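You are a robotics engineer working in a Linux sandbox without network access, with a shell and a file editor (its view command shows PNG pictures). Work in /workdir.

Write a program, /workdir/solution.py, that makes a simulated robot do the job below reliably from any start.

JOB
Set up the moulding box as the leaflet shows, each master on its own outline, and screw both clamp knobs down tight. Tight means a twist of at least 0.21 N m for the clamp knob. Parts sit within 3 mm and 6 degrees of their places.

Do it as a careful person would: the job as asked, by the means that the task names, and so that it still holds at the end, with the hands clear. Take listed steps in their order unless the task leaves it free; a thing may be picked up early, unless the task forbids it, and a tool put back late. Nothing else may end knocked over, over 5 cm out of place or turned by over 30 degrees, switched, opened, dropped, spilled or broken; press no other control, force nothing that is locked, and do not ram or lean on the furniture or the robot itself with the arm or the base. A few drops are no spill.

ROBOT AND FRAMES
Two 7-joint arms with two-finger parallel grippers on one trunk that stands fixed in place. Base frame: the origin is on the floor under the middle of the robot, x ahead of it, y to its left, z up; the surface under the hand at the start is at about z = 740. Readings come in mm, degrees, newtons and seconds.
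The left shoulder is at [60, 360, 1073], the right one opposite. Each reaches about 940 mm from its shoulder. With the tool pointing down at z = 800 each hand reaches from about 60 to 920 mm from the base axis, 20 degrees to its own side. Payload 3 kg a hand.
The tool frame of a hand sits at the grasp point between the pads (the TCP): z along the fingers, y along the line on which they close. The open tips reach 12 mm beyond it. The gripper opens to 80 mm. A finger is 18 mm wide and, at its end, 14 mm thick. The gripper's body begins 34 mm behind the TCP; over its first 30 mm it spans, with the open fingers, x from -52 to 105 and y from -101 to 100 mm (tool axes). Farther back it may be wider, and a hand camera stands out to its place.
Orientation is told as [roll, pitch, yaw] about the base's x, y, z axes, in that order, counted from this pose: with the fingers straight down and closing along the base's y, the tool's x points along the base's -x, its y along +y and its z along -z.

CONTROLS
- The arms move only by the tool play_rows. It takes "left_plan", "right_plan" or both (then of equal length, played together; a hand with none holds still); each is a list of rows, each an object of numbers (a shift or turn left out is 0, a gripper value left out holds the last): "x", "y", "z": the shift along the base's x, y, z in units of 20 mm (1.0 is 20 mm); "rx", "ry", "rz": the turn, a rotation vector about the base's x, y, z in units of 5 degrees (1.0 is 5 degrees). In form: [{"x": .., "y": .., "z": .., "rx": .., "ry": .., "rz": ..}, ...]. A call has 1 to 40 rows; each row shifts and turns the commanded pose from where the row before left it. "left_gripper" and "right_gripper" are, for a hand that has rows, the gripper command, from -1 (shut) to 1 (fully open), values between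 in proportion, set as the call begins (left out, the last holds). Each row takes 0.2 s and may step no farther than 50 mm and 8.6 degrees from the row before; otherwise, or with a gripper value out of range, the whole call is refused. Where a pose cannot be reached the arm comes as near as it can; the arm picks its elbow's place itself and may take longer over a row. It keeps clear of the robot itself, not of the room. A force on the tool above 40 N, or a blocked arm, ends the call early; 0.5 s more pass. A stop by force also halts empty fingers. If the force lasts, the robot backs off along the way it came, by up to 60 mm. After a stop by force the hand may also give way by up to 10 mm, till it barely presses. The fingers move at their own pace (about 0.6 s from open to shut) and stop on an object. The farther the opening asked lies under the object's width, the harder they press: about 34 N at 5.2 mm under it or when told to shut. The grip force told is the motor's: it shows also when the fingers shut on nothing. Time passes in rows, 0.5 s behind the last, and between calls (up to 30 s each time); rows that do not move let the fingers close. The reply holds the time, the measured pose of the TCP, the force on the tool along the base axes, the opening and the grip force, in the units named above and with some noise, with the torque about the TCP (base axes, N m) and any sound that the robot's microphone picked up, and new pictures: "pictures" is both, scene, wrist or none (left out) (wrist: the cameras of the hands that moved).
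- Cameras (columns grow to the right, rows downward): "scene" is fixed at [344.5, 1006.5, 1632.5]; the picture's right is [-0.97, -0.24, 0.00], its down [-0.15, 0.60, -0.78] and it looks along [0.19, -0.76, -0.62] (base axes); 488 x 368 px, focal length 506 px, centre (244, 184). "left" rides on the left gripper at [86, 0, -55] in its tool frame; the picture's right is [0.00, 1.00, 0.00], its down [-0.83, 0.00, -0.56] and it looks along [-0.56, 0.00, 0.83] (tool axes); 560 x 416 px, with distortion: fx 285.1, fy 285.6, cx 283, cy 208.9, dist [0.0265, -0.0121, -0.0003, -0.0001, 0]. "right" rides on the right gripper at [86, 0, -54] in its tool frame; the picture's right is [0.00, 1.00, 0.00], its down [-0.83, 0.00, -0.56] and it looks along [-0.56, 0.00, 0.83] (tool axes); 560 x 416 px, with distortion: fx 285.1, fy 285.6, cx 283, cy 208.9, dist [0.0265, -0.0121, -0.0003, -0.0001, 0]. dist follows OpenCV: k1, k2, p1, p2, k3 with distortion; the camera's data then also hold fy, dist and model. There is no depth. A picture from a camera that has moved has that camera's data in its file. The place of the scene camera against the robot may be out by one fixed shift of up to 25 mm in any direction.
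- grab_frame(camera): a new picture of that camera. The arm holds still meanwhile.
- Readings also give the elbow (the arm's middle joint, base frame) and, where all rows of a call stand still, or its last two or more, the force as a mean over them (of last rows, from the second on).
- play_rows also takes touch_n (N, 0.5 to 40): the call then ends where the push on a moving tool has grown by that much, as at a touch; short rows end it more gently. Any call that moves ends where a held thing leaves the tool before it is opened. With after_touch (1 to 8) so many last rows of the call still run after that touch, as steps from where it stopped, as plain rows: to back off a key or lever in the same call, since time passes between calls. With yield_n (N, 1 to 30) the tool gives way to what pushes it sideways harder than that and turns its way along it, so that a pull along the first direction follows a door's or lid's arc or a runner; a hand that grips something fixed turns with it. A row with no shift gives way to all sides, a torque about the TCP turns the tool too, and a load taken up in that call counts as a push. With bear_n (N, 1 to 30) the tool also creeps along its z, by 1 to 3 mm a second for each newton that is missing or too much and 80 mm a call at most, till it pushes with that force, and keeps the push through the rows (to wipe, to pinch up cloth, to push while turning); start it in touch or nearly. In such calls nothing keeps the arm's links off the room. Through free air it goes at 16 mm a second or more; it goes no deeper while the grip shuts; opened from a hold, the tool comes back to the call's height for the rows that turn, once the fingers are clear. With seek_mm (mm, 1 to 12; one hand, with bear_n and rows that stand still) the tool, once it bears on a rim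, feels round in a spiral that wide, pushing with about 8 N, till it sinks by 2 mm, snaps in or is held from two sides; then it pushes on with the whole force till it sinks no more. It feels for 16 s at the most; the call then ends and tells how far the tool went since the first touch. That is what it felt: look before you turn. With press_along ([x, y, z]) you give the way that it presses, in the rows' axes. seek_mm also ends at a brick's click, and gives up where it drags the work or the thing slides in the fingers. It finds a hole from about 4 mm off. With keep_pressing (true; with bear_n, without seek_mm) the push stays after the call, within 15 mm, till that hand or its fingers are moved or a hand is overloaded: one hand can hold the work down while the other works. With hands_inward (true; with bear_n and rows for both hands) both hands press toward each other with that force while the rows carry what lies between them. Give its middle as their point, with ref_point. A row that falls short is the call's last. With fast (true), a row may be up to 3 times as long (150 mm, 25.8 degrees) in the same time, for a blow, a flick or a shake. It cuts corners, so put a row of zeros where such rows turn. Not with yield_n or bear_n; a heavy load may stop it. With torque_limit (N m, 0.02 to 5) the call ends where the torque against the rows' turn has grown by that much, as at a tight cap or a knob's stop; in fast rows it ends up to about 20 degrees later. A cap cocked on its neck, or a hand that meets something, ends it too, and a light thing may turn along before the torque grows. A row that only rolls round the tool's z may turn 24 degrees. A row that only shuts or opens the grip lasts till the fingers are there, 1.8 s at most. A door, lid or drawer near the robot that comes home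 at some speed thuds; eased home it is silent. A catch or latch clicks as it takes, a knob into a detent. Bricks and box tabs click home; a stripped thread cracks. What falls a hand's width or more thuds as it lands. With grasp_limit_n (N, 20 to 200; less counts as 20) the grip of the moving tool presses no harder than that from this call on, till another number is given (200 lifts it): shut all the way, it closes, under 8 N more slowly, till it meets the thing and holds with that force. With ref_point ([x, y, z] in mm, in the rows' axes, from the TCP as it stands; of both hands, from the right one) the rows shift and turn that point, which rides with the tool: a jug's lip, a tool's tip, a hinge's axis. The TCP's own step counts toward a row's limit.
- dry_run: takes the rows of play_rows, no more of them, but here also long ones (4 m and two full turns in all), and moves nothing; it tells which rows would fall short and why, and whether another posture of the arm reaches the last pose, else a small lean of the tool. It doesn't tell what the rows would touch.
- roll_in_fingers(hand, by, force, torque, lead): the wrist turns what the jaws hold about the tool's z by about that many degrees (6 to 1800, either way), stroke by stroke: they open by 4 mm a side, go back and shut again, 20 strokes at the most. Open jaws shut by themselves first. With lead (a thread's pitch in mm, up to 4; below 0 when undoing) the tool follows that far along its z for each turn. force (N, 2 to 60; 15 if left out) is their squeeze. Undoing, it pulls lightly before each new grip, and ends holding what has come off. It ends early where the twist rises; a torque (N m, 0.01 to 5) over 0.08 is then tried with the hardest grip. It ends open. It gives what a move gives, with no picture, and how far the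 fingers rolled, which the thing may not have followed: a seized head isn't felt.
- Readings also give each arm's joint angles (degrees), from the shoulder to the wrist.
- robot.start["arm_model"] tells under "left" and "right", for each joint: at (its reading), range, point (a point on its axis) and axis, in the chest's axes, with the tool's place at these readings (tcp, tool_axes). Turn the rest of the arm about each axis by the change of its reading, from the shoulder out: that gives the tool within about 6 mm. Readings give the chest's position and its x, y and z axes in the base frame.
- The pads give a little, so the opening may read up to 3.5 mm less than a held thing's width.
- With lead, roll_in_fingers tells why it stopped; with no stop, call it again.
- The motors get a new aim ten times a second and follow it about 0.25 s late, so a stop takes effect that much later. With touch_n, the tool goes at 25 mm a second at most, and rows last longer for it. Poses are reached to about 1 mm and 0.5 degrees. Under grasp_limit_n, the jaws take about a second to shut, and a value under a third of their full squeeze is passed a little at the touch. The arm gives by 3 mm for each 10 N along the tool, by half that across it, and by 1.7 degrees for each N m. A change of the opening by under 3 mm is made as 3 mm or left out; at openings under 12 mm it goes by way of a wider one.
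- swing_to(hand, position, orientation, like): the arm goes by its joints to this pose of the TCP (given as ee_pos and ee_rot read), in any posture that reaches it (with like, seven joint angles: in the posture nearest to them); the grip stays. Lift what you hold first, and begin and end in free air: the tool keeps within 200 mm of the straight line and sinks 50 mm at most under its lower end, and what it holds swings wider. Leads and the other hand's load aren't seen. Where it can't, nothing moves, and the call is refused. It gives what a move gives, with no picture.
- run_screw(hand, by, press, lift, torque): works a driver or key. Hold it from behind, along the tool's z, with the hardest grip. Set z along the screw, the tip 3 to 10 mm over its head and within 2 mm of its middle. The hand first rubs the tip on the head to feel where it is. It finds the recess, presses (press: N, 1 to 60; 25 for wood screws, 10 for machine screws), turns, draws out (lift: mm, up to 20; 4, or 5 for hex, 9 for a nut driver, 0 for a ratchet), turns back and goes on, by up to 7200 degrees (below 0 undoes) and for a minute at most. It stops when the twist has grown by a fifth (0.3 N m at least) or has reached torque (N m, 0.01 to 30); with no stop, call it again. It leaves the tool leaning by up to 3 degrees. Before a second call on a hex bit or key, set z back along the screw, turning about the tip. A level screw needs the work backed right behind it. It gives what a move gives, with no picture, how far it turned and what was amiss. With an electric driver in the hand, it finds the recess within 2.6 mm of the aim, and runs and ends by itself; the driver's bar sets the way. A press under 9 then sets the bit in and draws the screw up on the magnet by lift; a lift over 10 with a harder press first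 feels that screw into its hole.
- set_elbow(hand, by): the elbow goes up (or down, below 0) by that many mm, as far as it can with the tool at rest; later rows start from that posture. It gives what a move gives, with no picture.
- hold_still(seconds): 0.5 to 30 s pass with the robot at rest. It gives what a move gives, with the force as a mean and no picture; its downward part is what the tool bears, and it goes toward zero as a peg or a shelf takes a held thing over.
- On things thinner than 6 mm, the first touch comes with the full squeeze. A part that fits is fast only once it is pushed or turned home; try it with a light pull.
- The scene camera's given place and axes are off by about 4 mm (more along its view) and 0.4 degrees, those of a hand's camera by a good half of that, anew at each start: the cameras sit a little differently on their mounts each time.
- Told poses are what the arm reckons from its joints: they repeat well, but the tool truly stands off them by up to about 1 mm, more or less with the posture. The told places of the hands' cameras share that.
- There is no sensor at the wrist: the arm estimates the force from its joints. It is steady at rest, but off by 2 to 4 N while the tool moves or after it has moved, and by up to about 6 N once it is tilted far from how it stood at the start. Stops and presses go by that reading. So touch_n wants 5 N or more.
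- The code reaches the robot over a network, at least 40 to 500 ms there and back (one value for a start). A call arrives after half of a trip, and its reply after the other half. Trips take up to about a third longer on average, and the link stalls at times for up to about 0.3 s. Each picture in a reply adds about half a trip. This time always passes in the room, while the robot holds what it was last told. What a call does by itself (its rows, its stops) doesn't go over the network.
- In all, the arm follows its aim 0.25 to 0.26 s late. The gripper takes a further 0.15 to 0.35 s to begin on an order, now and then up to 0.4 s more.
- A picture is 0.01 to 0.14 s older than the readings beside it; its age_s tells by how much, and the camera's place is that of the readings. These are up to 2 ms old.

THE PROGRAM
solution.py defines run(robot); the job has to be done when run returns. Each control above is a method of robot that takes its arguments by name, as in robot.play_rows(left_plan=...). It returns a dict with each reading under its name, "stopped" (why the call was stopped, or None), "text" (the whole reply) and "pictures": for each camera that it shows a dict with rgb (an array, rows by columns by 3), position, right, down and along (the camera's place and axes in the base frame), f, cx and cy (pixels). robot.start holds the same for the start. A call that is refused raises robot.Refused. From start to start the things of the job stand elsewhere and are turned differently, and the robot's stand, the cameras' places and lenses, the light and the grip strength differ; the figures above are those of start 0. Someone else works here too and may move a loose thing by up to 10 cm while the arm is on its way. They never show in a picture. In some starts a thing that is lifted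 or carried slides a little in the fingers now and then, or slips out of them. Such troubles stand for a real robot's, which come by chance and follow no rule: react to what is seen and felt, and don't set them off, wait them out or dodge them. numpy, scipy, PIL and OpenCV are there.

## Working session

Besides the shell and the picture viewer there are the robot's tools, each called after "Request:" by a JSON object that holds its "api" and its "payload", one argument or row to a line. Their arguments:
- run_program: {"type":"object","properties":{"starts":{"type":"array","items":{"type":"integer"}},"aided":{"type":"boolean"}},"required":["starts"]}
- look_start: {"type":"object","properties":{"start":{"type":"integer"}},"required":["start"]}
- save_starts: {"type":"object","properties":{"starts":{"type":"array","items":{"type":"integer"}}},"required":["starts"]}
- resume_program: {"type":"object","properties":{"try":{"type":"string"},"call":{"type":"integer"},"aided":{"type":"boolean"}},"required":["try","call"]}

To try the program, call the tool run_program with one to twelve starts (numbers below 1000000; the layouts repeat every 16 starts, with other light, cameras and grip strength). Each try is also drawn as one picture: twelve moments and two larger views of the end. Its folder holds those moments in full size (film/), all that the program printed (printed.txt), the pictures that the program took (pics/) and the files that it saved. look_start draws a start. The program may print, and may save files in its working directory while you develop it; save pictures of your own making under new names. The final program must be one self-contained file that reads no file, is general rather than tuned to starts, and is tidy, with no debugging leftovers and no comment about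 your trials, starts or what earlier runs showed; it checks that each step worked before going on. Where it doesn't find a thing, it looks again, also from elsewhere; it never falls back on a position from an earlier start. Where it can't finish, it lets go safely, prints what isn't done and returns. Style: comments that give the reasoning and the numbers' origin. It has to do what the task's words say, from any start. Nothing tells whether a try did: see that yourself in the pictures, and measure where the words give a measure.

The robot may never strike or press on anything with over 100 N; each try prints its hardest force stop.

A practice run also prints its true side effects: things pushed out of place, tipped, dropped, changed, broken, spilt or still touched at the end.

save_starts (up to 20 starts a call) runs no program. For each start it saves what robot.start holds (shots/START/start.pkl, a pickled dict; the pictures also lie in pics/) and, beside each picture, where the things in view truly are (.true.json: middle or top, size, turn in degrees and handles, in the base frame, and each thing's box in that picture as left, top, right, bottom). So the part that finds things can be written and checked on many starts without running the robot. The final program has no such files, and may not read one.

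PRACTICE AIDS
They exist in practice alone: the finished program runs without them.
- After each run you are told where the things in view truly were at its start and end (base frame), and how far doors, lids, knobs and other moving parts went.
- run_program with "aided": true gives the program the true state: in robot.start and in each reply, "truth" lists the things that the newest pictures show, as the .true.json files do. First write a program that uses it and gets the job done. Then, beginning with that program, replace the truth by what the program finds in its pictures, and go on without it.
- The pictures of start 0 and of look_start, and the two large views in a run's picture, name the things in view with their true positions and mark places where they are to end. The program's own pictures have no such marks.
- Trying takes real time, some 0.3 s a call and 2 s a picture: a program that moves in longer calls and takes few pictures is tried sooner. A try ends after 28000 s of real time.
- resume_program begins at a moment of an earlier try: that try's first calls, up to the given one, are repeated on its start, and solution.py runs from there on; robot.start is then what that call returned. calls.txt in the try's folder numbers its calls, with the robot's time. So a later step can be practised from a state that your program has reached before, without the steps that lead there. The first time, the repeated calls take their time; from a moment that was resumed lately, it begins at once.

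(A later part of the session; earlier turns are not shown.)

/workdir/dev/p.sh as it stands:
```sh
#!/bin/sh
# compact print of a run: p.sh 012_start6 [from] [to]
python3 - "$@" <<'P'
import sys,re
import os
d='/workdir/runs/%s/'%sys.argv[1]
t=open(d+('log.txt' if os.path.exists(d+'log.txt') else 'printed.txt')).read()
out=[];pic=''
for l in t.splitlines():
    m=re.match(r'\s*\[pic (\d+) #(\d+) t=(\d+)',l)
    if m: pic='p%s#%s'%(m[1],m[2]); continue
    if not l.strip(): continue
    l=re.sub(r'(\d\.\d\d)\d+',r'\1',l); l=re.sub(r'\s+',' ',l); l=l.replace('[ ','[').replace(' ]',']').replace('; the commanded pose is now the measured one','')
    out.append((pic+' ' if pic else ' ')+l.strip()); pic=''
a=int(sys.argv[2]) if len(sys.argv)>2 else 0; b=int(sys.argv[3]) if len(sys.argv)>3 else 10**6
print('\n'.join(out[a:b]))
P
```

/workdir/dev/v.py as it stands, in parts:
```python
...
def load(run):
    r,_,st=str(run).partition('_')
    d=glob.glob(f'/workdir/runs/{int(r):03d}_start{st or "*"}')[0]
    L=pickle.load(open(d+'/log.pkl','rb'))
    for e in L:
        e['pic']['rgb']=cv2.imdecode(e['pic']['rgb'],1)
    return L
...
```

```bash
cd /workdir/dev; ./p.sh 023_start324 | cut -c1-170 | tail -48; grep -n "knob" ../runs/023_start324/printed.txt | head; ls ../runs/023_start324
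```

```text
 rolled 2.0 [0.32 -0.54 0.54] the twist at the wrist rose to the torque asked for
 rolled 799.0 [-3.58 -1.44 1.54] None
 Trouble: the clamp knob did not come tight.
p60#276 placed clamp knob [-0.13 -0.02 0.59] [0.5 0.1 40.5] [0.88 0.83 697.37]
 placed clamp knob [-0.36 -0.33 -0.02] [-0.1 -0.3 25.] [0.92 0.91 598.94]
 placed clamp strap [0.31 -0.58 0.48] [0.4 -0.1 0.5] [0.93 0.93 560.09]
 placed clamp strap [0.09 0.34 0.09] [0.3 0.8 0.4] [0.93 0.93 570.49]
 placed end wall [0.17 -0.38 0.28] [-0. -0. -0.2] [0.83 0.79 601.34]
 placed end wall [0.03 0.41 0.06] [0.2 -0.2 0.1] [0.9 0.89 599.53]
 placed long wall [-0.08 0.33 1.3] [0.2 -0.1 -0.] [0.95 0.9 832.57]
 placed long wall [0.16 0.39 0.82] [0.5 0.1 0.] [0.95 0.94 1027.52]
 placed butterfly master [-0.07 0.49 1.04] [-0.3 0.3 0.8] [0.88 0.86 590.9]
 placed heart master [0.13 0.22 1.46] [-0.4 0.4 -0.2] [0.84 0.8 602.27]
 placed frog master [-0.67 -0.65 0.79] [0.1 -0.5 -0.7] [0.82 0.81 523.94]
p61#279 board [0.07 0.73 1.06] [-0. 0. 0.] [0.91 0.83 2105.3]
 rolled 21.0 [-0.43 -0.96 -0.06] the twist at the wrist rose to the torque asked for
 rolled 730.0 [-1.83 -2.06 1.54] None
 rolled 2.0 [0.57 0.04 -0.36] the twist at the wrist rose to the torque asked for
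 rolled 799.0 [-2.93 -2.76 2.04] None
 rolled 1.0 [-1.43 -1.86 -0.46] the twist at the wrist rose to the torque asked for
 Trouble: the clamp knob did not come tight.
p64#299 placed clamp knob [-0.37 -0.41 1.09] [-0. 0.2 -19.] [0.9 0.84 686.82]
 placed clamp knob [-0.37 0.28 0.59] [0.1 -0.1 20.1] [0.93 0.91 616.56]
 placed clamp strap [0.29 -0.75 0.59] [0.5 0.2 0.5] [0.94 0.94 575.52]
 placed clamp strap [-0.12 0.97 0.53] [-0.3 1.3 0.6] [0.91 0.91 553.99]
 placed end wall [0.11 -0.52 0.91] [-0.2 -0.2 -0.1] [0.83 0.8 609.82]
 placed end wall [-0.23 0.6 0.88] [0.6 -0.3 0.1] [0.91 0.9 619.32]
 placed long wall [-0.1 -0.02 0.9] [0.3 -0.1 -0.] [0.96 0.92 835.26]
 placed long wall [0.05 0.34 0.56] [0.2 0.2 0.1] [0.95 0.94 1088.43]
 placed butterfly master [-0.2 0.7 1.47] [-0.3 0.1 0.1] [0.88 0.86 595.86]
 placed heart master [0.03 0.18 1.55] [-0.4 0.2 -0.1] [0.86 0.82 604.93]
 placed frog master [-0.58 -0.77 0.67] [-0.2 0.1 -0.1] [0.84 0.83 513.88]
p65#302 board [-0.11 0.49 0.68] [-0. 0. 0.08] [0.91 0.83 2169.33]
 rolled 799.0 [-2.85 -1.09 0.22] None
 rolled 70.0 [-3.15 -1.59 1.12] the twist at the wrist rose to the torque asked for
 rolled 2.0 [-2.35 -1.19 -0.68] the twist at the wrist rose to the torque asked for
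p68#318 placed clamp knob [-0.18 0.21 -0.08] [0.3 0.3 -18.9] [0.86 0.8 680.34]
 placed clamp knob [-0.13 -0.54 -0.39] [-0. -0.2 17.8] [0.92 0.9 599.79]
 placed clamp strap [0.34 -0.41 -0.18] [0.1 -0. 0.6] [0.95 0.94 582.74]
 placed clamp strap [0.01 0.27 -0.08] [-0.5 0.2 0.] [0.93 0.93 564.68]
 placed end wall [0.67 0.33 -0.5] [-0.9 -0.2 -0.] [0.83 0.8 575.31]
 placed end wall [0. 0.1 -0.09] [0.2 -0.4 0.1] [0.9 0.9 639.88]
 placed long wall [-0.23 -0.08 0.61] [0.3 -0.1 0.] [0.95 0.91 827.2]
 placed long wall [0.35 0.01 -0.23] [-0.1 0.1 0.1] [0.94 0.93 1083.79]
 placed butterfly master [0.12 0.34 0.34] [0. 0.5 0.3] [0.88 0.87 585.11]
 placed heart master [0.14 0.14 0.54] [-0.1 0.2 -0.3] [0.86 0.82 601.93]
 placed frog master [-0.54 -0.76 -0.07] [-0.1 0.1 0.1] [0.83 0.82 509.63]
 real 2539 cpu 97
calls.txt
film
film.png
log.pkl
log.txt
pics
printed.txt
replies.txt
solution.py
```

```bash
cd /workdir/dev; ./p.sh 023_start319 | cut -c1-170 | sed -n 18,150p
```

```text
p10#35 take frog master right cost 7.1 lean 0 [-0.3 0.6 -0.] [-0. 0. 0.9] [0.65 0.65 337.29]
 width 31.9 for 32.7 39.7 [-0.3 0. -0.7]
p11#41 firm [0.3 1.8 -1.] [-0.1 -0.7 0.5] [0.77 0.77 222.86] 31.9
 slid [0. 1.7 -0.7] [-0.3 -1.9 0.8] [0.78 0.78 230.36] 31.9
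 board [-1.33 0.88 0.51] [0. -0. -0.07] [0.9 0.72 2322.31]
p12#44 firm [-0.3 1.6 -0.3] [-0.1 -0.1 1.1] [0.69 0.69 225.97] 31.9
 slid [-0.6 1.5 -0.] [-0.1 -0.5 1.6] [0.7 0.7 223.05] 31.9
 board [0.3 -0.68 0.23] [0. 0. -0.02] [0.74 0.63 2338.75]
 stopped [0.46 -0.74 3.83] high 4.3
 RUB 0 [-2.24 -3.44 -0.37] high 0.1 stopped in row 5 (right hand): it sank and bears again, or is held from two sides
p13#51 board [-0.96 -1.03 0.3] [-0. -0. 0.24] [0.81 0.64 2283.42]
 placed frog master [-1.18 -0.76 0.12] [-2. -0.3 -0.] [0.9 0.9 340.22]
p14#54 take butterfly master right cost 11.5 lean 20 [-0.3 2.8 0.] [-0. -0. -1.3] [0.65 0.65 408.24]
 width 27.5 for 28.8 40.0 [0. 0. 0.6]
p15#59 firm [-0.3 1.1 -1.] [0.1 0. 1.] [0.73 0.73 234.87] 27.3
 slid [2.1 0.7 -3.] [-0.1 1.6 0.8] [0.78 0.78 239.11] 27.3
 board [1.54 1.43 -1.15] [0. -0. 0.15] [0.85 0.66 1787.34]
p16#62 firm [-0.1 1.2 -1.] [0.1 -0. 0.9] [0.79 0.78 237.66] 27.3
 slid [2.4 0.7 -3.1] [0. 1.7 0.6] [0.82 0.81 239.79] 27.3
 board [0.22 -0.54 -0.32] [0. 0. -0.1] [0.81 0.59 2038.45]
 stopped [0.05 0.55 4.19] high 2.8
 RUB 0 [1.35 0.05 1.19] high -0.2 None
p17#69 board [0.66 0.01 0.68] [-0. -0. -0.27] [0.81 0.6 1710.12]
 placed butterfly master [-0.06 -3.48 1.04] [-0.1 0.3 -2.] [0.36 0.31 402.96]
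p20#79 placed butterfly master [0.34 -4.42 3.96] [7.3 0.4 -3.3] [0.85 0.84 995.71]
 Trouble: the butterfly master is not in its place.
p23#87 guess butterfly master [710. 111. 775.] tilt 66 [0.63 0.58 563.97]
 guess butterfly master [707. 117. 755.] tilt 90 [0.52 0.34 225.27]
p26#95 [710. 110.9 774.9] tilt 67 [0.54 0.48 785.98] 0.39
 [708.9 106.2 771.7] tilt 15 [0.94 0.93 908.83] 0.86
 [708.9 106.2 771.7] tilt 15 [0.94 0.93 906.42] 0.86
 examined butterfly master [708.9 106.2 771.7] tilt 15 -10 [0.94 0.93 906.42] support 0.7
p29#103 placed frog master [-0.51 -0.27 0.21] [-0.7 0.2 -0.6] [0.93 0.93 961.98]
p30#106 take butterfly master left cost 17.5 lean 11 [-0.2 -0.1 -0.] [0.6 0.3 0.7] [0.87 0.87 332.34]
 width 43.2 for 44.2 40.2 [0.1 -0.8 0.7]
p31#111 firm [-0.1 -0.5 -0.] [0. -0. 0.1] [0.78 0.77 287.08] 43.2
 slid [-0.2 -0.5 -0.] [0.1 -0.1 0.] [0.78 0.78 284.49] 43.2
 board [0.41 0.87 0.16] [0. -0.01 -0.1] [0.66 0.59 2922.48]
p32#114 firm [0. -0.5 -0.1] [0.1 -0. 0.] [0.78 0.76 283.52] 43.2
 slid [0.2 -0.4 -0.3] [0.1 0.1 0.1] [0.78 0.77 281.53] 43.2
 board [-0.61 1.33 0.72] [-0. 0. 0.04] [0.66 0.5 2880.51]
 stopped [0.48 -1.14 3.92] high 4.7
 RUB 0 [-1.62 -1.24 -0.38] high 0.4 stopped in row 5 (left hand): it sank and bears again, or is held from two sides
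p33#121 board [-2.18 -0.19 0.04] [0. -0. 0.05] [0.69 0.54 2434.9]
 placed butterfly master [0.56 -0.59 -0.38] [0.5 0. 0.2] [0.88 0.88 392.13]
 detour heart master 20.3 direct inf
p34#127 take heart master right cost 20.3 lean 25 [2.3 2.7 0.] [0. -0. -0.1] [0.75 0.75 361.74]
 width 43.2 for 44.4 40.3 [-0.2 -0. -0.5]
p35#132 firm [0.7 1. -0.1] [0. 0.8 -0.] [0.83 0.83 261.77] 43.2
 slid [1.9 1. -1.1] [-0. 2.3 -0.6] [0.87 0.87 259.4] 43.2
 set down heart master [540.3 -15.2 749.6] low 0.3 tilt 0
p36#142 take heart master left cost 6.6 lean 0 [0.6 -2.4 0.] [-0. -0. 0.1] [0.88 0.88 395.28]
 width 37.0 for 37.7 40.6 [-0.5 0.7 0.4]
p37#147 firm [0.2 -0.2 0.] [0.2 0.4 -0.7] [0.87 0.76 286.89] 36.7
 slid [0.8 -0.2 -0.4] [0.5 1.4 -0.8] [0.9 0.77 282.85] 36.7
 board [0.22 -0.21 -1.52] [-0. -0. 0.09] [0.85 0.69 3093.63]
p38#149 firm [0.1 -0.2 0.1] [0.2 0.5 -0.8] [0.89 0.78 285.18] 36.7
 slid [0.5 -0.2 -0.2] [0.6 1.4 -0.6] [0.89 0.79 281.79] 36.7
 board [0.36 -0.49 0.68] [-0. -0. -0.01] [0.72 0.6 3368.67]
 stopped [0.04 -0.21 2.92] high 3.1
 RUB 0 [-1.36 -0.51 -0.38] high -0.2 stopped in row 5 (left hand): it sank and bears again, or is held from two sides
p39#156 board [-0.86 -0.99 0.72] [-0. -0. -0.01] [0.78 0.65 3637.24]
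 placed heart master [-0.02 0.4 0.29] [0. -0.3 -0.8] [0.93 0.85 393.02]
p40#159 take long wall left cost 2.5 lean 0 [0.1 0.4 0.] [0. -0. -0.1] [0.96 0.96 795.23]
 width 10.0 for 10.0 40.0 [0.5 0.1 -0.1]
 Trouble: the long wall slipped out of the fingers.
p43#170 guess long wall [661. 328. 762.] tilt 0 [0.98 0.98 1688.85]
 guess long wall [635. 101. 802.] tilt 49 [0.8 0.7 486.86]
p46#177 [661.3 328.2 762.] tilt 0 [0.98 0.98 1772.4] 0.98
 [661.3 328.2 762.] tilt 0 [0.98 0.98 1776.7] 0.98
 [661.3 328.2 762.] tilt 0 [0.98 0.98 1776.03] 0.98
 examined long wall [661.3 328.2 762.] tilt 0 98 [0.98 0.98 1776.03] support 0.0
p49#184 placed butterfly master [0.59 0.58 0.81] [0.3 -0.1 0.1] [0.93 0.93 659.13]
 placed heart master [0.53 0.31 0.85] [0.8 0.2 -0.1] [0.91 0.9 649.85]
 placed frog master [0.14 -0.4 -0.13] [-0.1 0.7 -0.7] [0.93 0.93 655.37]
p50#187 take long wall left cost 2.6 lean 0 [-0.1 0.4 0.] [0. -0. -0.1] [0.96 0.96 778.46]
 width 10.0 for 10.0 40.2 [-0.4 0.1 -0.1]
p51#192 firm [0.8 -0.4 -0.2] [-0.1 0.2 0.2] [0.83 0.73 592.76] 10.0
 slid [0.8 -0.4 -0.3] [-0.1 0.2 0.2] [0.83 0.73 594.42] 10.0
 board [0.04 0.32 -0.43] [0. 0. 0.17] [0.92 0.76 2216.43]
p52#194 firm [0.8 -0.4 -0.3] [-0.1 0.2 0.2] [0.88 0.83 593.] 10.0
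 slid [0.8 -0.3 -0.3] [-0.1 0.3 0.2] [0.89 0.83 594.64] 10.0
 board [-0.34 0.39 -0.01] [0. 0. -0.11] [0.84 0.69 2667.94]
 stopped [0.21 -0.35 0.94] high 0.1
p53#200 board [0.3 -0.86 0.65] [-0. -0. 0.03] [0.86 0.7 2485.06]
 placed long wall [0.41 0.56 0.83] [0.1 -0.4 0.] [0.96 0.96 756.68]
p54#203 take long wall left cost 4.0 lean 0 [-0. 0.4 0.] [0. 0. -0.1] [0.96 0.96 788.55]
 width 10.0 for 10.0 39.8 [-0.5 0.4 -0.2]
p55#208 firm [0.8 -0.5 -0.4] [0.2 0.2 0.2] [0.93 0.89 584.74] 10.0
 slid [0.8 -0.5 -0.5] [0.2 0.2 0.2] [0.93 0.89 585.27] 10.0
 board [-0.22 -0.35 -0.1] [-0. -0. -0.01] [0.93 0.82 1994.12]
p56#210 firm [0.8 -0.5 -0.5] [0.2 0.2 0.2] [0.94 0.89 584.24] 10.0
 slid [0.8 -0.4 -0.6] [0.2 0.1 0.2] [0.93 0.89 584.52] 10.0
 board [0.23 0.31 -0.18] [0. 0. 0.02] [0.85 0.75 2466.32]
 stopped [0.21 -0.09 0.48] high -0.2
p57#216 board [-0.04 -0.03 0.01] [-0. 0. -0.05] [0.86 0.75 2449.38]
 placed long wall [0.53 -0.14 1.38] [-0. -0.4 -0.1] [0.97 0.96 754.05]
p58#219 take end wall left cost 3.7 lean 0 [0.1 0.6 0.] [-0. -0. -0.2] [0.9 0.89 465.13]
 width 9.2 for 10.0 40.0 [0. -0.6 -0.7]
p59#225 firm [0.5 -0.3 0.2] [-0. 0. -0.1] [0.8 0.8 282.04] 9.2
 slid [0.5 -0.3 0.3] [-0. 0.3 -0.1] [0.8 0.8 281.35] 9.2
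 board [0.83 -0.92 0.6] [0. -0. 0.09] [0.93 0.84 2717.7]
p60#228 firm [0.5 -0.4 0.1] [-0. 0.1 -0.] [0.72 0.72 282.21] 9.2
 slid [0.5 -0.4 0.4] [-0.1 0.8 -0.] [0.72 0.72 282.79] 9.2
 board [-0.5 0.7 -0.78] [-0. 0. 0.07] [0.9 0.81 2098.75]
 stopped [0.65 0.63 4.46] high 4.3
 RUB 0 [-1.05 2.23 1.96] high 1.8 stopped in row 5 (left hand): it sank and bears again, or is held from two sides
 RUB 3.5 [-0.15 3.13 1.76] high 1.6 None
 RUB -7 [0.15 1.33 0.86] high 0.7 None
p61#237 board [-0.61 0.27 0.65] [-0. -0. 0.06] [0.9 0.83 2072.47]
 placed end wall [0.47 -0.82 -1.28] [-0.2 0.4 -0.1] [0.85 0.85 366.68]
p62#241 take end wall left cost 4.0 lean 0 [-0.5 0.3 -0.] [-0. -0. -0.2] [0.93 0.92 463.64]
 width 9.2 for 10.0 40.4 [-0.1 0.5 0.]
p63#247 firm [0.6 -0.2 0.1] [-0.1 0. -0.3] [0.8 0.8 278.78] 9.2
 slid [0.6 -0.2 0.1] [-0.1 -0.1 -0.3] [0.8 0.8 279.98] 9.2
 board [-0.61 -0.42 -0.6] [0. 0. -0.18] [0.91 0.84 2776.11]
p64#250 firm [0.8 -0.3 -0.2] [-0.2 0.1 -0.1] [0.84 0.84 282.67] 9.2
 slid [0.7 -0.1 0.7] [-0.2 1.4 -0.3] [0.87 0.87 286.57] 9.2
 board [0.39 0.36 -0.12] [-0. 0. 0.02] [0.92 0.83 2161.62]
 stopped [0.21 0.13 18.59] high 18.1
 RUB 0 [-0.89 1.53 2.39] high 1.9 stopped in row 5 (left hand): it sank and bears again, or is held from two sides
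 RUB 3.5 [-0.69 1.43 2.29] high 1.8 None
 RUB -7 [-0.69 0.53 1.79] high 1.3 None
 RUB 0 [-5.89 -0.27 2.29] high 1.8 None
p65#259 firm [1. -0.4 0.3] [0.4 0.2 -0.3] [0.7 0.7 283.59] 9.2
 slid [-1.8 -0.2 5.9] [0.2 1.9 -0.8] [0.86 0.86 287.45] 9.2
 board [-6.28 -2.57 0.17] [-0. -0. -1.] [0.94 0.86 2577.55]
p66#261 firm [0.1 -0.1 0.] [0. -0.1 0.1] [0.75 0.75 284.61] 9.2
 slid [3.2 -0. -4.7] [0.1 1.6 0.5] [0.84 0.84 285.53] 9.2
 board [0.11 0.17 -0.33] [-0. 0. -0.] [0.93 0.85 2276.91]
 stopped [-0.53 -1.09 0.03] high 4.7
 RUB 0 [-0.33 -0.89 -4.57] high 0.1 stopped in row 5 (left hand): it sank and bears again, or is held from two sides
p67#268 board [-0.24 0.05 0.33] [-0. -0. -0.12] [0.92 0.83 2261.3]
```

```bash
cd /workdir/dev; ./p.sh 023_start324 | cut -c1-170 | grep -n -A26 "take clamp knob" | cut -d- -f2- | head -70; grep -n "roll_in" -A1 ../runs/023_start324/replies.txt | grep -v "^--" | sed 's/left_joint[^|]*|//; s/right_joint[^|]*|//' | cut -c1-520
```

```text
1.2 -0.3 0.] [-0. 0. -1.5] [0.92 0.92 284.4]
 width 31.4 for 32.0 30.3 [-0.8 -0.6 0.2]
p49#208 firm [-0.1 0.6 -0.9] [0. -0.3 0.2] [0.82 0.62 257.29] 31.4
 slid [0. 0.6 -1.] [0. -0.3 0.3] [0.81 0.62 267.99] 31.4
 board [0.53 -1.06 -1.14] [0. 0. -0.11] [0.85 0.81 1863.34]
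p50#211 firm [0. 0.6 -1.] [-0. -0.2 0.2] [0.79 0.6 275.33] 31.4
 slid [0.4 0.6 -1.2] [-0.1 0.1 0.2] [0.8 0.6 265.42] 31.4
 board [-0.4 0.15 0.3] [0. 0. -0.06] [0.87 0.83 1877.31]
 stopped [-0.61 0.07 0.63] high -0.2
p51#217 board [-0.6 -0.03 -0.3] [0. -0. 0.23] [0.88 0.79 2323.24]
 placed clamp knob [-0.03 1.47 1.31] [0.1 -0.2 0.8] [0.84 0.82 277.49]
p52#221 board [0.1 -0.22 0.41] [0. 0. 0.01] [0.88 0.79 2401.77]
 rolled 799.0 [-0.47 0.04 -0.42] None
 rolled 799.0 [-0.27 0.14 1.16] None
 rolled 575.0 [-0.67 -0.16 0.91] the twist at the wrist rose to the torque asked for
 rolled 1.0 [-0.67 0.04 -0.29] the twist at the wrist rose to the torque asked for
0.5 0.] [0. -0. 0.1] [0.92 0.92 310.39]
 width 31.4 for 32.0 29.9 [0.1 0.3 0.5]
p54#240 firm [-0.1 0.5 -0.3] [-0. -0.4 0.3] [0.57 0.48 289.39] 31.4
 slid [-0.2 0.3 -0.1] [-0.2 -2. -0.7] [0.59 0.5 295.1] 31.4
 board [0.19 0.65 0.51] [-0. -0. -0.16] [0.88 0.84 1968.44]
p55#243 firm [-0.1 0.5 -0.4] [0. -0.3 0.3] [0.64 0.55 280.39] 31.4
 slid [-0.3 0.6 -0.2] [0.1 -0.8 0.2] [0.65 0.55 303.02] 31.4
 board [-0.5 0.23 -0.91] [-0. 0. 0.09] [0.91 0.88 1990.92]
 stopped [0.12 0.68 7.68] high 7.2
 RUB 0 [-6.38 -2.12 -1.32] high -1.8 None
p56#250 board [-2.53 -3.4 0.56] [-0. 0. -1.34] [0.88 0.81 2343.37]
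 placed clamp knob [-0.17 -1.41 0.99] [0.5 0.1 59.7] [0.86 0.76 337.62]
p57#255 board [-0.91 0.75 0.42] [0. -0. 0.32] [0.92 0.84 2075.95]
 rolled 799.0 [-0.78 -1.34 0.11] None
 rolled 799.0 [-1.08 -1.04 1.49] None
 rolled 799.0 [-1.48 -1.44 0.84] None
 rolled 2.0 [0.32 -0.54 0.54] the twist at the wrist rose to the torque asked for
 rolled 799.0 [-3.58 -1.44 1.54] None
 Trouble: the clamp knob did not come tight.
p60#276 placed clamp knob [-0.13 -0.02 0.59] [0.5 0.1 40.5] [0.88 0.83 697.37]
 placed clamp knob [-0.36 -0.33 -0.02] [-0.1 -0.3 25.] [0.92 0.91 598.94]
 placed clamp strap [0.31 -0.58 0.48] [0.4 -0.1 0.5] [0.93 0.93 560.09]
 placed clamp strap [0.09 0.34 0.09] [0.3 0.8 0.4] [0.93 0.93 570.49]
 placed end wall [0.17 -0.38 0.28] [-0. -0. -0.2] [0.83 0.79 601.34]
 placed end wall [0.03 0.41 0.06] [0.2 -0.2 0.1] [0.9 0.89 599.53]
 placed long wall [-0.08 0.33 1.3] [0.2 -0.1 -0.] [0.95 0.9 832.57]
 placed long wall [0.16 0.39 0.82] [0.5 0.1 0.] [0.95 0.94 1027.52]
394:#224 roll_in_fingers {'hand': 'left', 'by': 799.2, 'force': 20, 'torque': 0.3, 'lead': 1.25}
395-    t: 502.1 | left_ee_pos: [713.0, 259.2, 829.6] | left_ee_rot: [-0.4, 0.5, -165.7] | left_ft_force: [1.6, 0.3, 0.2] | left_mean force: [1.42, 0.32, 0.23] | left_ft_torque: [0.04, 0.17, -0.02] | left_width: 48.4 | left_grasp_force: 0.0 |  fingers rolled: 799.0 | strokes: 6
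398:#226 roll_in_fingers {'hand': 'left', 'by': 799.2, 'force': 20, 'torque': 0.3, 'lead': 1.25}
399-    t: 565.8 | left_ee_pos: [713.2, 259.3, 828.4] | left_ee_rot: [0.2, 0.6, -65.2] | left_ft_force: [-1.4, 1.6, 1.9] | left_mean force: [-1.38, 1.59, 1.93] | left_ft_torque: [-0.14, -0.17, -0.01] | left_width: 48.4 | left_grasp_force: 0.1 |  fingers rolled: 799.0 | strokes: 6
402:#228 roll_in_fingers {'hand': 'left', 'by': 799.2, 'force': 20, 'torque': 0.3, 'lead': 1.25}
403-    t: 616.9 | left_ee_pos: [712.8, 259.0, 826.2] | left_ee_rot: [0.3, 1.2, -58.3] | left_ft_force: [-0.1, 0.1, 1.8] | left_mean force: [0.15, -0.21, 1.83] | left_ft_torque: [0.03, 0.0, -0.06] | left_width: 48.6 | left_grasp_force: 0.0 |  fingers rolled: 575.0 | strokes: 6 | stopped: the twist at the wrist rose to the torque asked for
406:#230 roll_in_fingers {'hand': 'left', 'by': 799.2, 'force': 20, 'torque': 0.3, 'lead': 1.25}
407-    t: 630.0 | left_ee_pos: [712.8, 259.2, 825.0] | left_ee_rot: [0.1, 1.2, -61.1] | left_ft_force: [0.0, -0.3, 1.1] | left_mean force: [-0.02, -0.34, 1.07] | left_ft_torque: [0.08, -0.02, 0.07] | left_width: 47.6 | left_grasp_force: 0.1 |  fingers rolled: 1.0 | strokes: 2 | stopped: the twist at the wrist rose to the torque asked for
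457:#258 roll_in_fingers {'hand': 'left', 'by': 799.2, 'force': 20, 'torque': 0.3, 'lead': 1.25}
458-    t: 756.2 | left_ee_pos: [723.3, 20.5, 830.7] | left_ee_rot: [-0.3, -0.4, -167.0] | left_ft_force: [0.5, 0.6, -0.5] | left_mean force: [0.56, 0.64, -0.52] | left_ft_torque: [-0.01, 0.02, 0.05] | left_width: 48.4 | left_grasp_force: 0.2 |  fingers rolled: 799.0 | strokes: 6
461:#260 roll_in_fingers {'hand': 'left', 'by': 799.2, 'force': 20, 'torque': 0.3, 'lead': 1.25}
462-    t: 820.7 | left_ee_pos: [723.0, 20.8, 829.3] | left_ee_rot: [-1.0, -0.1, -66.9] | left_ft_force: [0.2, 0.4, 1.7] | left_mean force: [0.21, 0.47, 1.63] | left_ft_torque: [0.05, -0.01, 0.02] | left_width: 48.4 | left_grasp_force: 0.0 |  fingers rolled: 799.0 | strokes: 6
465:#262 roll_in_fingers {'hand': 'left', 'by': 799.2, 'force': 20, 'torque': 0.3, 'lead': 1.25}
466-    t: 891.3 | left_ee_pos: [722.6, 20.4, 826.7] | left_ee_rot: [-0.1, 0.8, 25.7] | left_ft_force: [-1.9, -0.2, 3.0] | left_mean force: [-1.81, -0.28, 2.97] | left_ft_torque: [0.05, -0.32, 0.08] | left_width: 48.1 | left_grasp_force: 0.2 |  fingers rolled: 799.0 | strokes: 8
469:#264 roll_in_fingers {'hand': 'left', 'by': 799.2, 'force': 20, 'torque': 0.3, 'lead': 1.25}
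470-    t: 905.0 | left_ee_pos: [724.4, 21.3, 826.4] | left_ee_rot: [-0.2, 0.8, 14.1] | left_ft_force: [-0.5, 0.4, 2.4] | left_mean force: [-0.6, 0.52, 2.34] | left_ft_torque: [-0.02, -0.08, -0.2] | left_width: 47.9 | left_grasp_force: 0.2 |  fingers rolled: 2.0 | strokes: 2 | stopped: the twist at the wrist rose to the torque asked for
473:#266 roll_in_fingers {'hand': 'left', 'by': 799.2, 'force': 20, 'torque': 0.3, 'lead': 1.25}
474-    t: 971.0 | left_ee_pos: [720.5, 20.4, 827.4] | left_ee_rot: [-0.7, 0.2, -64.6] | left_ft_force: [-1.3, 0.5, 0.6] | left_mean force: [-1.35, 0.42, 0.54] | left_ft_torque: [0.0, -0.09, 0.03] | left_width: 47.4 | left_grasp_force: 0.0 |  fingers rolled: 799.0 | strokes: 7
501:#282 roll_in_fingers {'hand': 'left', 'by': 799.2, 'force': 20, 'torque': 0.3, 'lead': 1.25}
502-    t: 1010.2 | left_ee_pos: [720.6, 20.6, 826.0] | left_ee_rot: [0.1, 0.1, -109.6] | left_ft_force: [0.4, 0.5, 2.6] | left_mean force: [0.4, 0.5, 2.71] | left_ft_torque: [-0.03, -0.06, -0.01] | left_width: 48.7 | left_grasp_force: 0.1 |  fingers rolled: 21.0 | strokes: 2 | stopped: the twist at the wrist rose to the torque asked for
505:#284 roll_in_fingers {'hand': 'left', 'by': 799.2, 'force': 20, 'torque': 0.3, 'lead': 1.25}
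506-    t: 1081.8 | left_ee_pos: [719.2, 19.5, 827.6] | left_ee_rot: [-0.1, 0.2, -141.2] | left_ft_force: [-0.5, 1.6, -0.4] | left_mean force: [-0.52, 1.59, -0.34] | left_ft_torque: [-0.16, -0.15, -0.03] | left_width: 47.6 | left_grasp_force: 0.0 |  fingers rolled: 730.0 | strokes: 7
509:#286 roll_in_fingers {'hand': 'left', 'by': 799.2, 'force': 20, 'torque': 0.3, 'lead': 1.25}
510-    t: 1095.5 | left_ee_pos: [721.6, 21.6, 825.7] | left_ee_rot: [0.2, 0.4, -145.1] | left_ft_force: [0.1, 2.0, 0.7] | left_mean force: [-0.01, 1.9, 0.66] | left_ft_torque: [-0.19, -0.06, 0.02] | left_width: 46.9 | left_grasp_force: 0.1 |  fingers rolled: 2.0 | strokes: 2 | stopped: the twist at the wrist rose to the torque asked for
513:#288 roll_in_fingers {'hand': 'left', 'by': 799.2, 'force': 20, 'torque': 0.3, 'lead': 1.25}
514-    t: 1159.2 | left_ee_pos: [718.1, 18.8, 828.1] | left_ee_rot: [-0.7, 0.3, 136.4] | left_ft_force: [-0.3, 1.3, 1.4] | left_mean force: [-0.54, 1.15, 1.4] | left_ft_torque: [0.01, -0.1, -0.01] | left_width: 47.3 | left_grasp_force: 0.1 |  fingers rolled: 799.0 | strokes: 6
517:#290 roll_in_fingers {'hand': 'left', 'by': 799.2, 'force': 20, 'torque': 0.3, 'lead': 1.25}
518-    t: 1182.2 | left_ee_pos: [719.6, 19.7, 825.6] | left_ee_rot: [0.2, -0.1, -55.0] | left_ft_force: [-0.8, -0.2, 0.6] | left_mean force: [-1.05, -0.03, 0.6] | left_ft_torque: [0.09, -0.16, 0.05] | left_width: 48.6 | left_grasp_force: 0.1 |  fingers rolled: 1.0 | strokes: 2 | stopped: the twist at the wrist rose to the torque asked for
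543:#305 roll_in_fingers {'hand': 'left', 'by': 799.2, 'force': 20, 'torque': 0.3, 'lead': 1.25}
544-    t: 1267.7 | left_ee_pos: [716.5, 20.7, 825.9] | left_ee_rot: [0.2, 0.3, -166.4] | left_ft_force: [0.1, 1.7, 0.3] | left_mean force: [-0.15, 1.35, 0.54] | left_ft_torque: [-0.12, -0.09, -0.03] | left_width: 47.4 | left_grasp_force: 0.1 |  fingers rolled: 799.0 | strokes: 6
547:#307 roll_in_fingers {'hand': 'left', 'by': 799.2, 'force': 20, 'torque': 0.3, 'lead': 1.25}
548-    t: 1302.4 | left_ee_pos: [716.2, 20.2, 826.8] | left_ee_rot: [0.3, -0.2, -58.4] | left_ft_force: [-0.4, 2.7, 0.0] | left_mean force: [-0.32, 2.63, -0.04] | left_ft_torque: [-0.12, -0.12, -0.01] | left_width: 48.7 | left_grasp_force: 0.0 |  fingers rolled: 70.0 | strokes: 4 | stopped: the twist at the wrist rose to the torque asked for
551:#309 roll_in_fingers {'hand': 'left', 'by': 799.2, 'force': 20, 'torque': 0.3, 'lead': 1.25}
552-    t: 1316.0 | left_ee_pos: [717.0, 20.6, 825.0] | left_ee_rot: [-0.1, -0.1, -61.2] | left_ft_force: [0.8, -0.4, 2.4] | left_mean force: [0.66, -0.19, 2.41] | left_ft_torque: [0.18, 0.03, -0.07] | left_width: 47.0 | left_grasp_force: 0.0 |  fingers rolled: 2.0 | strokes: 2 | stopped: the twist at the wrist rose to the torque asked for
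```

```bash
cd /workdir/dev; cat fin.py | head -30; python3 - <<'E'
import pickle
L=pickle.load(open('/workdir/runs/023_start324/log.pkl','rb'))
for i,e in enumerate(L):
    if i>=48: print(i,e['by'],[(t['centre'],t['yaw'],t.get('tilt')) for t in e['truth'] if 'knob' in t['name']])
print(L[-1]['truth'][0])
E
```

```text
# final errors against the true board from the aided logs: fin.py 016 017
from v import *
import os
np.set_printoptions(suppress=True,linewidth=200,legacy="1.25",precision=1)
seats=list(itertools.chain(*leaflet_steps())); rows={}
for r in sys.argv[1:]:
  for d in sorted(glob.glob(f'/workdir/runs/{r}_*')):
    if not os.path.exists(d+'/log.pkl'): continue
    L=pickle.load(open(d+'/log.pkl','rb'))
    if L[-1]['truth'] is None: continue
    T=ltruth(L[-3:]); b=[t for t in T if t['name']=='moulding board']
    if not b: continue
    B=true_pose(b[-1]); line=[]
    for s in seats:
        want=s.carried(B); c=[t for t in T if t['name']==s.shape.name]
        if not c: continue
        t=min(c,key=lambda t:length(want.middle[:2]-t['centre'][:2]))
        off=moved(invert(want.pose),t['centre'])-s.shape.middle; a=wrap(t['yaw']-heading(want.pose),s.shape.symmetry)
        if length(off[:2])>20: continue
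        rows.setdefault(s.shape.name,[]).append((*off,a,t['tilt']))
        if s.shape is not KNOB and (abs(a)>3.5 or length(off[:2])>2.3): print(os.path.basename(d),s.shape.name,off,round(a,1))
for k,v in rows.items():
    v=np.array(v); print(k,len(v),'mean',v.mean(0),'sd',v.std(0),'max',np.abs(v).max(0))
48 take [([804.0, -92.0, 748.0], 8.0, 0), ([541.0, -48.0, 748.0], 152.0, 0)]
49 lower_into [([804.0, -92.0, 748.0], 8.0, 0), ([715.0, 259.0, 864.0], 154.0, 0)]
50 lower_into [([804.0, -92.0, 748.0], 8.0, 0), ([714.0, 259.0, 865.0], 154.0, 0)]
51 put_in [([804.0, -92.0, 748.0], 8.0, 0), ([713.0, 259.0, 824.0], 154.0, 0)]
52 tighten [([804.0, -92.0, 748.0], 8.0, 0), ([713.0, 259.0, 824.0], 154.0, 0)]
53 take [([804.0, -92.0, 748.0], 8.0, 0), ([713.0, 259.0, 816.0], 134.0, 0)]
54 lower_into [([730.0, 23.0, 864.0], 94.0, 0), ([713.0, 259.0, 816.0], 134.0, 0)]
55 lower_into [([730.0, 23.0, 867.0], 94.0, 1), ([713.0, 259.0, 816.0], 134.0, 0)]
56 put_in [([724.0, 20.0, 824.0], 93.0, 0), ([712.0, 256.0, 816.0], 133.0, 0)]
57 tighten [([724.0, 20.0, 824.0], 93.0, 0), ([712.0, 256.0, 816.0], 133.0, 0)]
58 views_round [([720.0, 20.0, 816.0], 57.0, 0), ([712.0, 256.0, 816.0], 132.0, 0)]
59 views_round [([720.0, 20.0, 816.0], 57.0, 0), ([712.0, 256.0, 816.0], 132.0, 0)]
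60 views_round [([720.0, 20.0, 816.0], 57.0, 0), ([712.0, 256.0, 816.0], 132.0, 0)]
61 tighten [([720.0, 20.0, 816.0], 57.0, 0), ([712.0, 256.0, 816.0], 132.0, 0)]
62 views_round [([719.0, 20.0, 816.0], 52.0, 0), ([713.0, 256.0, 816.0], 132.0, 0)]
63 views_round [([719.0, 20.0, 816.0], 52.0, 0), ([713.0, 256.0, 816.0], 132.0, 0)]
64 views_round [([719.0, 20.0, 816.0], 52.0, 0), ([713.0, 256.0, 816.0], 132.0, 0)]
65 tighten [([719.0, 20.0, 816.0], 52.0, 0), ([713.0, 256.0, 816.0], 132.0, 0)]
66 views_round [([717.0, 21.0, 816.0], 49.0, 0), ([713.0, 257.0, 816.0], 132.0, 0)]
67 views_round [([717.0, 21.0, 816.0], 49.0, 0), ([713.0, 257.0, 816.0], 132.0, 0)]
68 views_round [([717.0, 21.0, 816.0], 49.0, 0), ([713.0, 257.0, 816.0], 132.0, 0)]
{'name': 'moulding board', 'centre': [715.0, 139.0, 782.0], 'size': [320.0, 140.0, 84.0], 'yaw': -89.0, 'tilt': 0, 'foot_top_z': [740.0, 824.0]}
```

```bash
cd /workdir; for d in runs/01[3-9]_* runs/02*_*; do f=$d/log.txt; [ -f $f ] || f=$d/printed.txt; g=$(grep -m1 "  width .* for" $f | awk '{print $5}'); r=$(grep "rolled" $f | awk '{printf "%d%s ", $2, (/torque asked/?"s":"")}'); echo "$g $(basename $d) $r"; done | sort -n | awk 'NR<=28 || NR%10==0'
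```

```text
 013_start102 
 013_start106 
 018_start257 
19.8 019_start261 799 799 563s 1s 799 799 574s 1s 
19.9 015_start225 1050 890 234s 1090 900 184s 
19.9 021_start294 799 799 589s 2s 799 799 559s 2s 
20.1 016_start238 1090 900 198s 1050 900 208s 
20.9 016_start241 1050 900 209s 1090 900 184s 
21.0 019_start267 799 799 565s 1s 799 799 575s 2s 
21.2 017_start254 1090 890 208s 1050 900 208s 
21.2 021_start290 799 799 575s 2s 799 799 564s 2s 
21.2 021_start295 799 799 559s 0s 799 799 574s 0s 
21.3 016_start243 1010 900 260s 1040 900 234s 
21.8 017_start250 1100 900 183s 1100 900 135s 
21.9 023_start325 799 799 564s 2s 799 799 575s 1s 
22.0 013_start97 1050 900 209s 1090 900 184s 
22.1 022_start311 799 799 574s 1s 799 799 559s 1s 
22.4 020_start281 
22.4 020_start286 799 799 574s 1s 799 799 584s 1s 
22.4 023_start330 799 799 583s 1s 799 799 574s 1s 
22.9 016_start247 1090 900 184s 1040 900 235s 
22.9 019_start266 799 799 584s 1s 799 799 584s 2s 
23.0 020_start280 799 799 574s 1s 799 799 626s 1s 
23.0 022_start309 799 799 614s 1s 799 799 574s 1s 
23.2 013_start99 1010 900 260s 1040 900 234s 
23.3 023_start329 799 799 558s 1s 799 799 564s 1s 
23.6 019_start260 799 799 574s 0s 799 799 559s 2s 
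23.8 019_start270 
24.5 019_start263 799 799 574s 1s 799 799 574s 1s 
27.1 013_start100 
30.4 015_start226 1040 900 234s 1080 900 184s 
32.1 019_start262 799 799 564s 1s 799 799 559s 1s 
33.3 022_start310 799 799 564s 2s 799 799 575s 1s 
35.9 022_start312 799 799 574s 1s 799 799 559s 1s 
37.9 023_start323 799 799 570s 1s 799 799 603s 2s 
39.8 022_start315 799 799 564s 1s 799 799 575s 2s 
42.1 016_start236 1070 900 209s 1030 900 235s 
44.5 021_start293 799 799 564s 1s 799 799 549s 1s 
```

```bash
cd /workdir; for d in runs/01[679]_* runs/02*_*; do f=$d/log.txt; [ -f $f ] || f=$d/printed.txt; g=$(grep "  width .* for" $f | awk '{printf "%.0f ", $5}' | cut -c1-48); k=$(grep "  width .* for" $f | tail -1 | awk '{print $5}'); r=$(grep "rolled" $f | awk '{printf "%d%s ", $2, (/torque asked/?"s":"")}'); echo "$k $(basename $d) $g | $r"; done | sort -n | awk 'NR<=22 || NR%10==0' | cut -c1-170
```

```text
19.7 016_start238 20 20 20 19 19 20 20 20 20 20 20 20  | 1090 900 198s 1050 900 208s 
19.7 019_start261 20 20 20 20 20 20 20 20 20 20 20  | 799 799 563s 1s 799 799 574s 1s 
19.7 021_start294 20 20 20 20 20 20 20 20 20 20 20 19 19 20 20 20  | 799 799 589s 2s 799 799 559s 2s 
20.7 019_start267 21 21 21 22 21 20 22 21 21 21 21 21 21  | 799 799 565s 1s 799 799 575s 2s 
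20.8 016_start243 21 22 21 21 21 21 21 20 20 21 21  | 1010 900 260s 1040 900 234s 
20.8 017_start254 21 21 21 22 21 20 20 21 21 20 21 21  | 1090 890 208s 1050 900 208s 
20.9 021_start290 21 21 21 21 21 21 20 21 21 20 21 21  | 799 799 575s 2s 799 799 564s 2s 
21.0 016_start241 21 21 21 21 21 21 21 21 21 21 21  | 1050 900 209s 1090 900 184s 
21.1 021_start295 21 21 20 21 21 21 21 21 20 21 20 21 21  | 799 799 559s 0s 799 799 574s 0s 
21.7 023_start325 22 22 22 22 22 22 22 22 22 22 22  | 799 799 564s 2s 799 799 575s 1s 
22.2 022_start311 22 22 22 22 22 22 22 22 22 21 22 22  | 799 799 574s 1s 799 799 559s 1s 
22.3 017_start250 22 22 22 22 22 22 22 22 23 22 22 23 22  | 1100 900 183s 1100 900 135s 
22.3 020_start281 22 22 22  | 
22.4 023_start330 22 23 22 22 22 22 22 22 22 22 22 22 22 22  | 799 799 583s 1s 799 799 574s 1s 
22.7 023_start329 23 23 23 23 23 23 23 23 23 23 23 23  | 799 799 558s 1s 799 799 564s 1s 
22.8 020_start280 23 23 23 23 23 23 23 23 24 22 24 23 22 23 23 23  | 799 799 574s 1s 799 799 626s 1s 
22.8 020_start286 22 23 23 23 23 22 23 23 23 23 23 23 23 23 23 23  | 799 799 574s 1s 799 799 584s 1s 
22.9 019_start266 23 24 23 23 23 23 24 23 24 23 23 24 23 23  | 799 799 584s 1s 799 799 584s 2s 
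22.9 022_start309 23 23 23 23 23 23 23 23 23 23 23  | 799 799 614s 1s 799 799 574s 1s 
23.5 016_start247 23 23 23 23 23 23 23 23 23 23 24  | 1090 900 184s 1040 900 235s 
24.0 016_start244 24 24 24 24 24 24 24 24 24 24 24 24  | 1040 900 235s 1050 900 208s 
24.1 019_start263 24 24 24 24 24 24 24 24 25 24 24  | 799 799 574s 1s 799 799 574s 1s 
27.9 020_start278 28 27 28 28 28 28 28 28 28 28 28 28 28 28 28 27  | 799 799 564s 2s 799 799 559s 1s 
31.2 022_start314 31 30 30 30 31 31 31 31 31 31 30 31 31  | 799 799 584s 1s 799 799 531s 1s 
33.8 017_start259 34 34 34 33 34 34 34 34 34 34 34 34  | 1010 900 260s 1040 900 234s 
36.8 017_start252 36 36 36 37 36 36 36 36 36 36 35 36 37  | 1070 900 209s 1030 900 235s 
39.7 019_start271 40 40 40 40 40 40 40 40 40 40 40 40  | 799 799 551s 2s 799 799 556s 2s 
42.6 020_start273 42 42 42 42 43  | 
```

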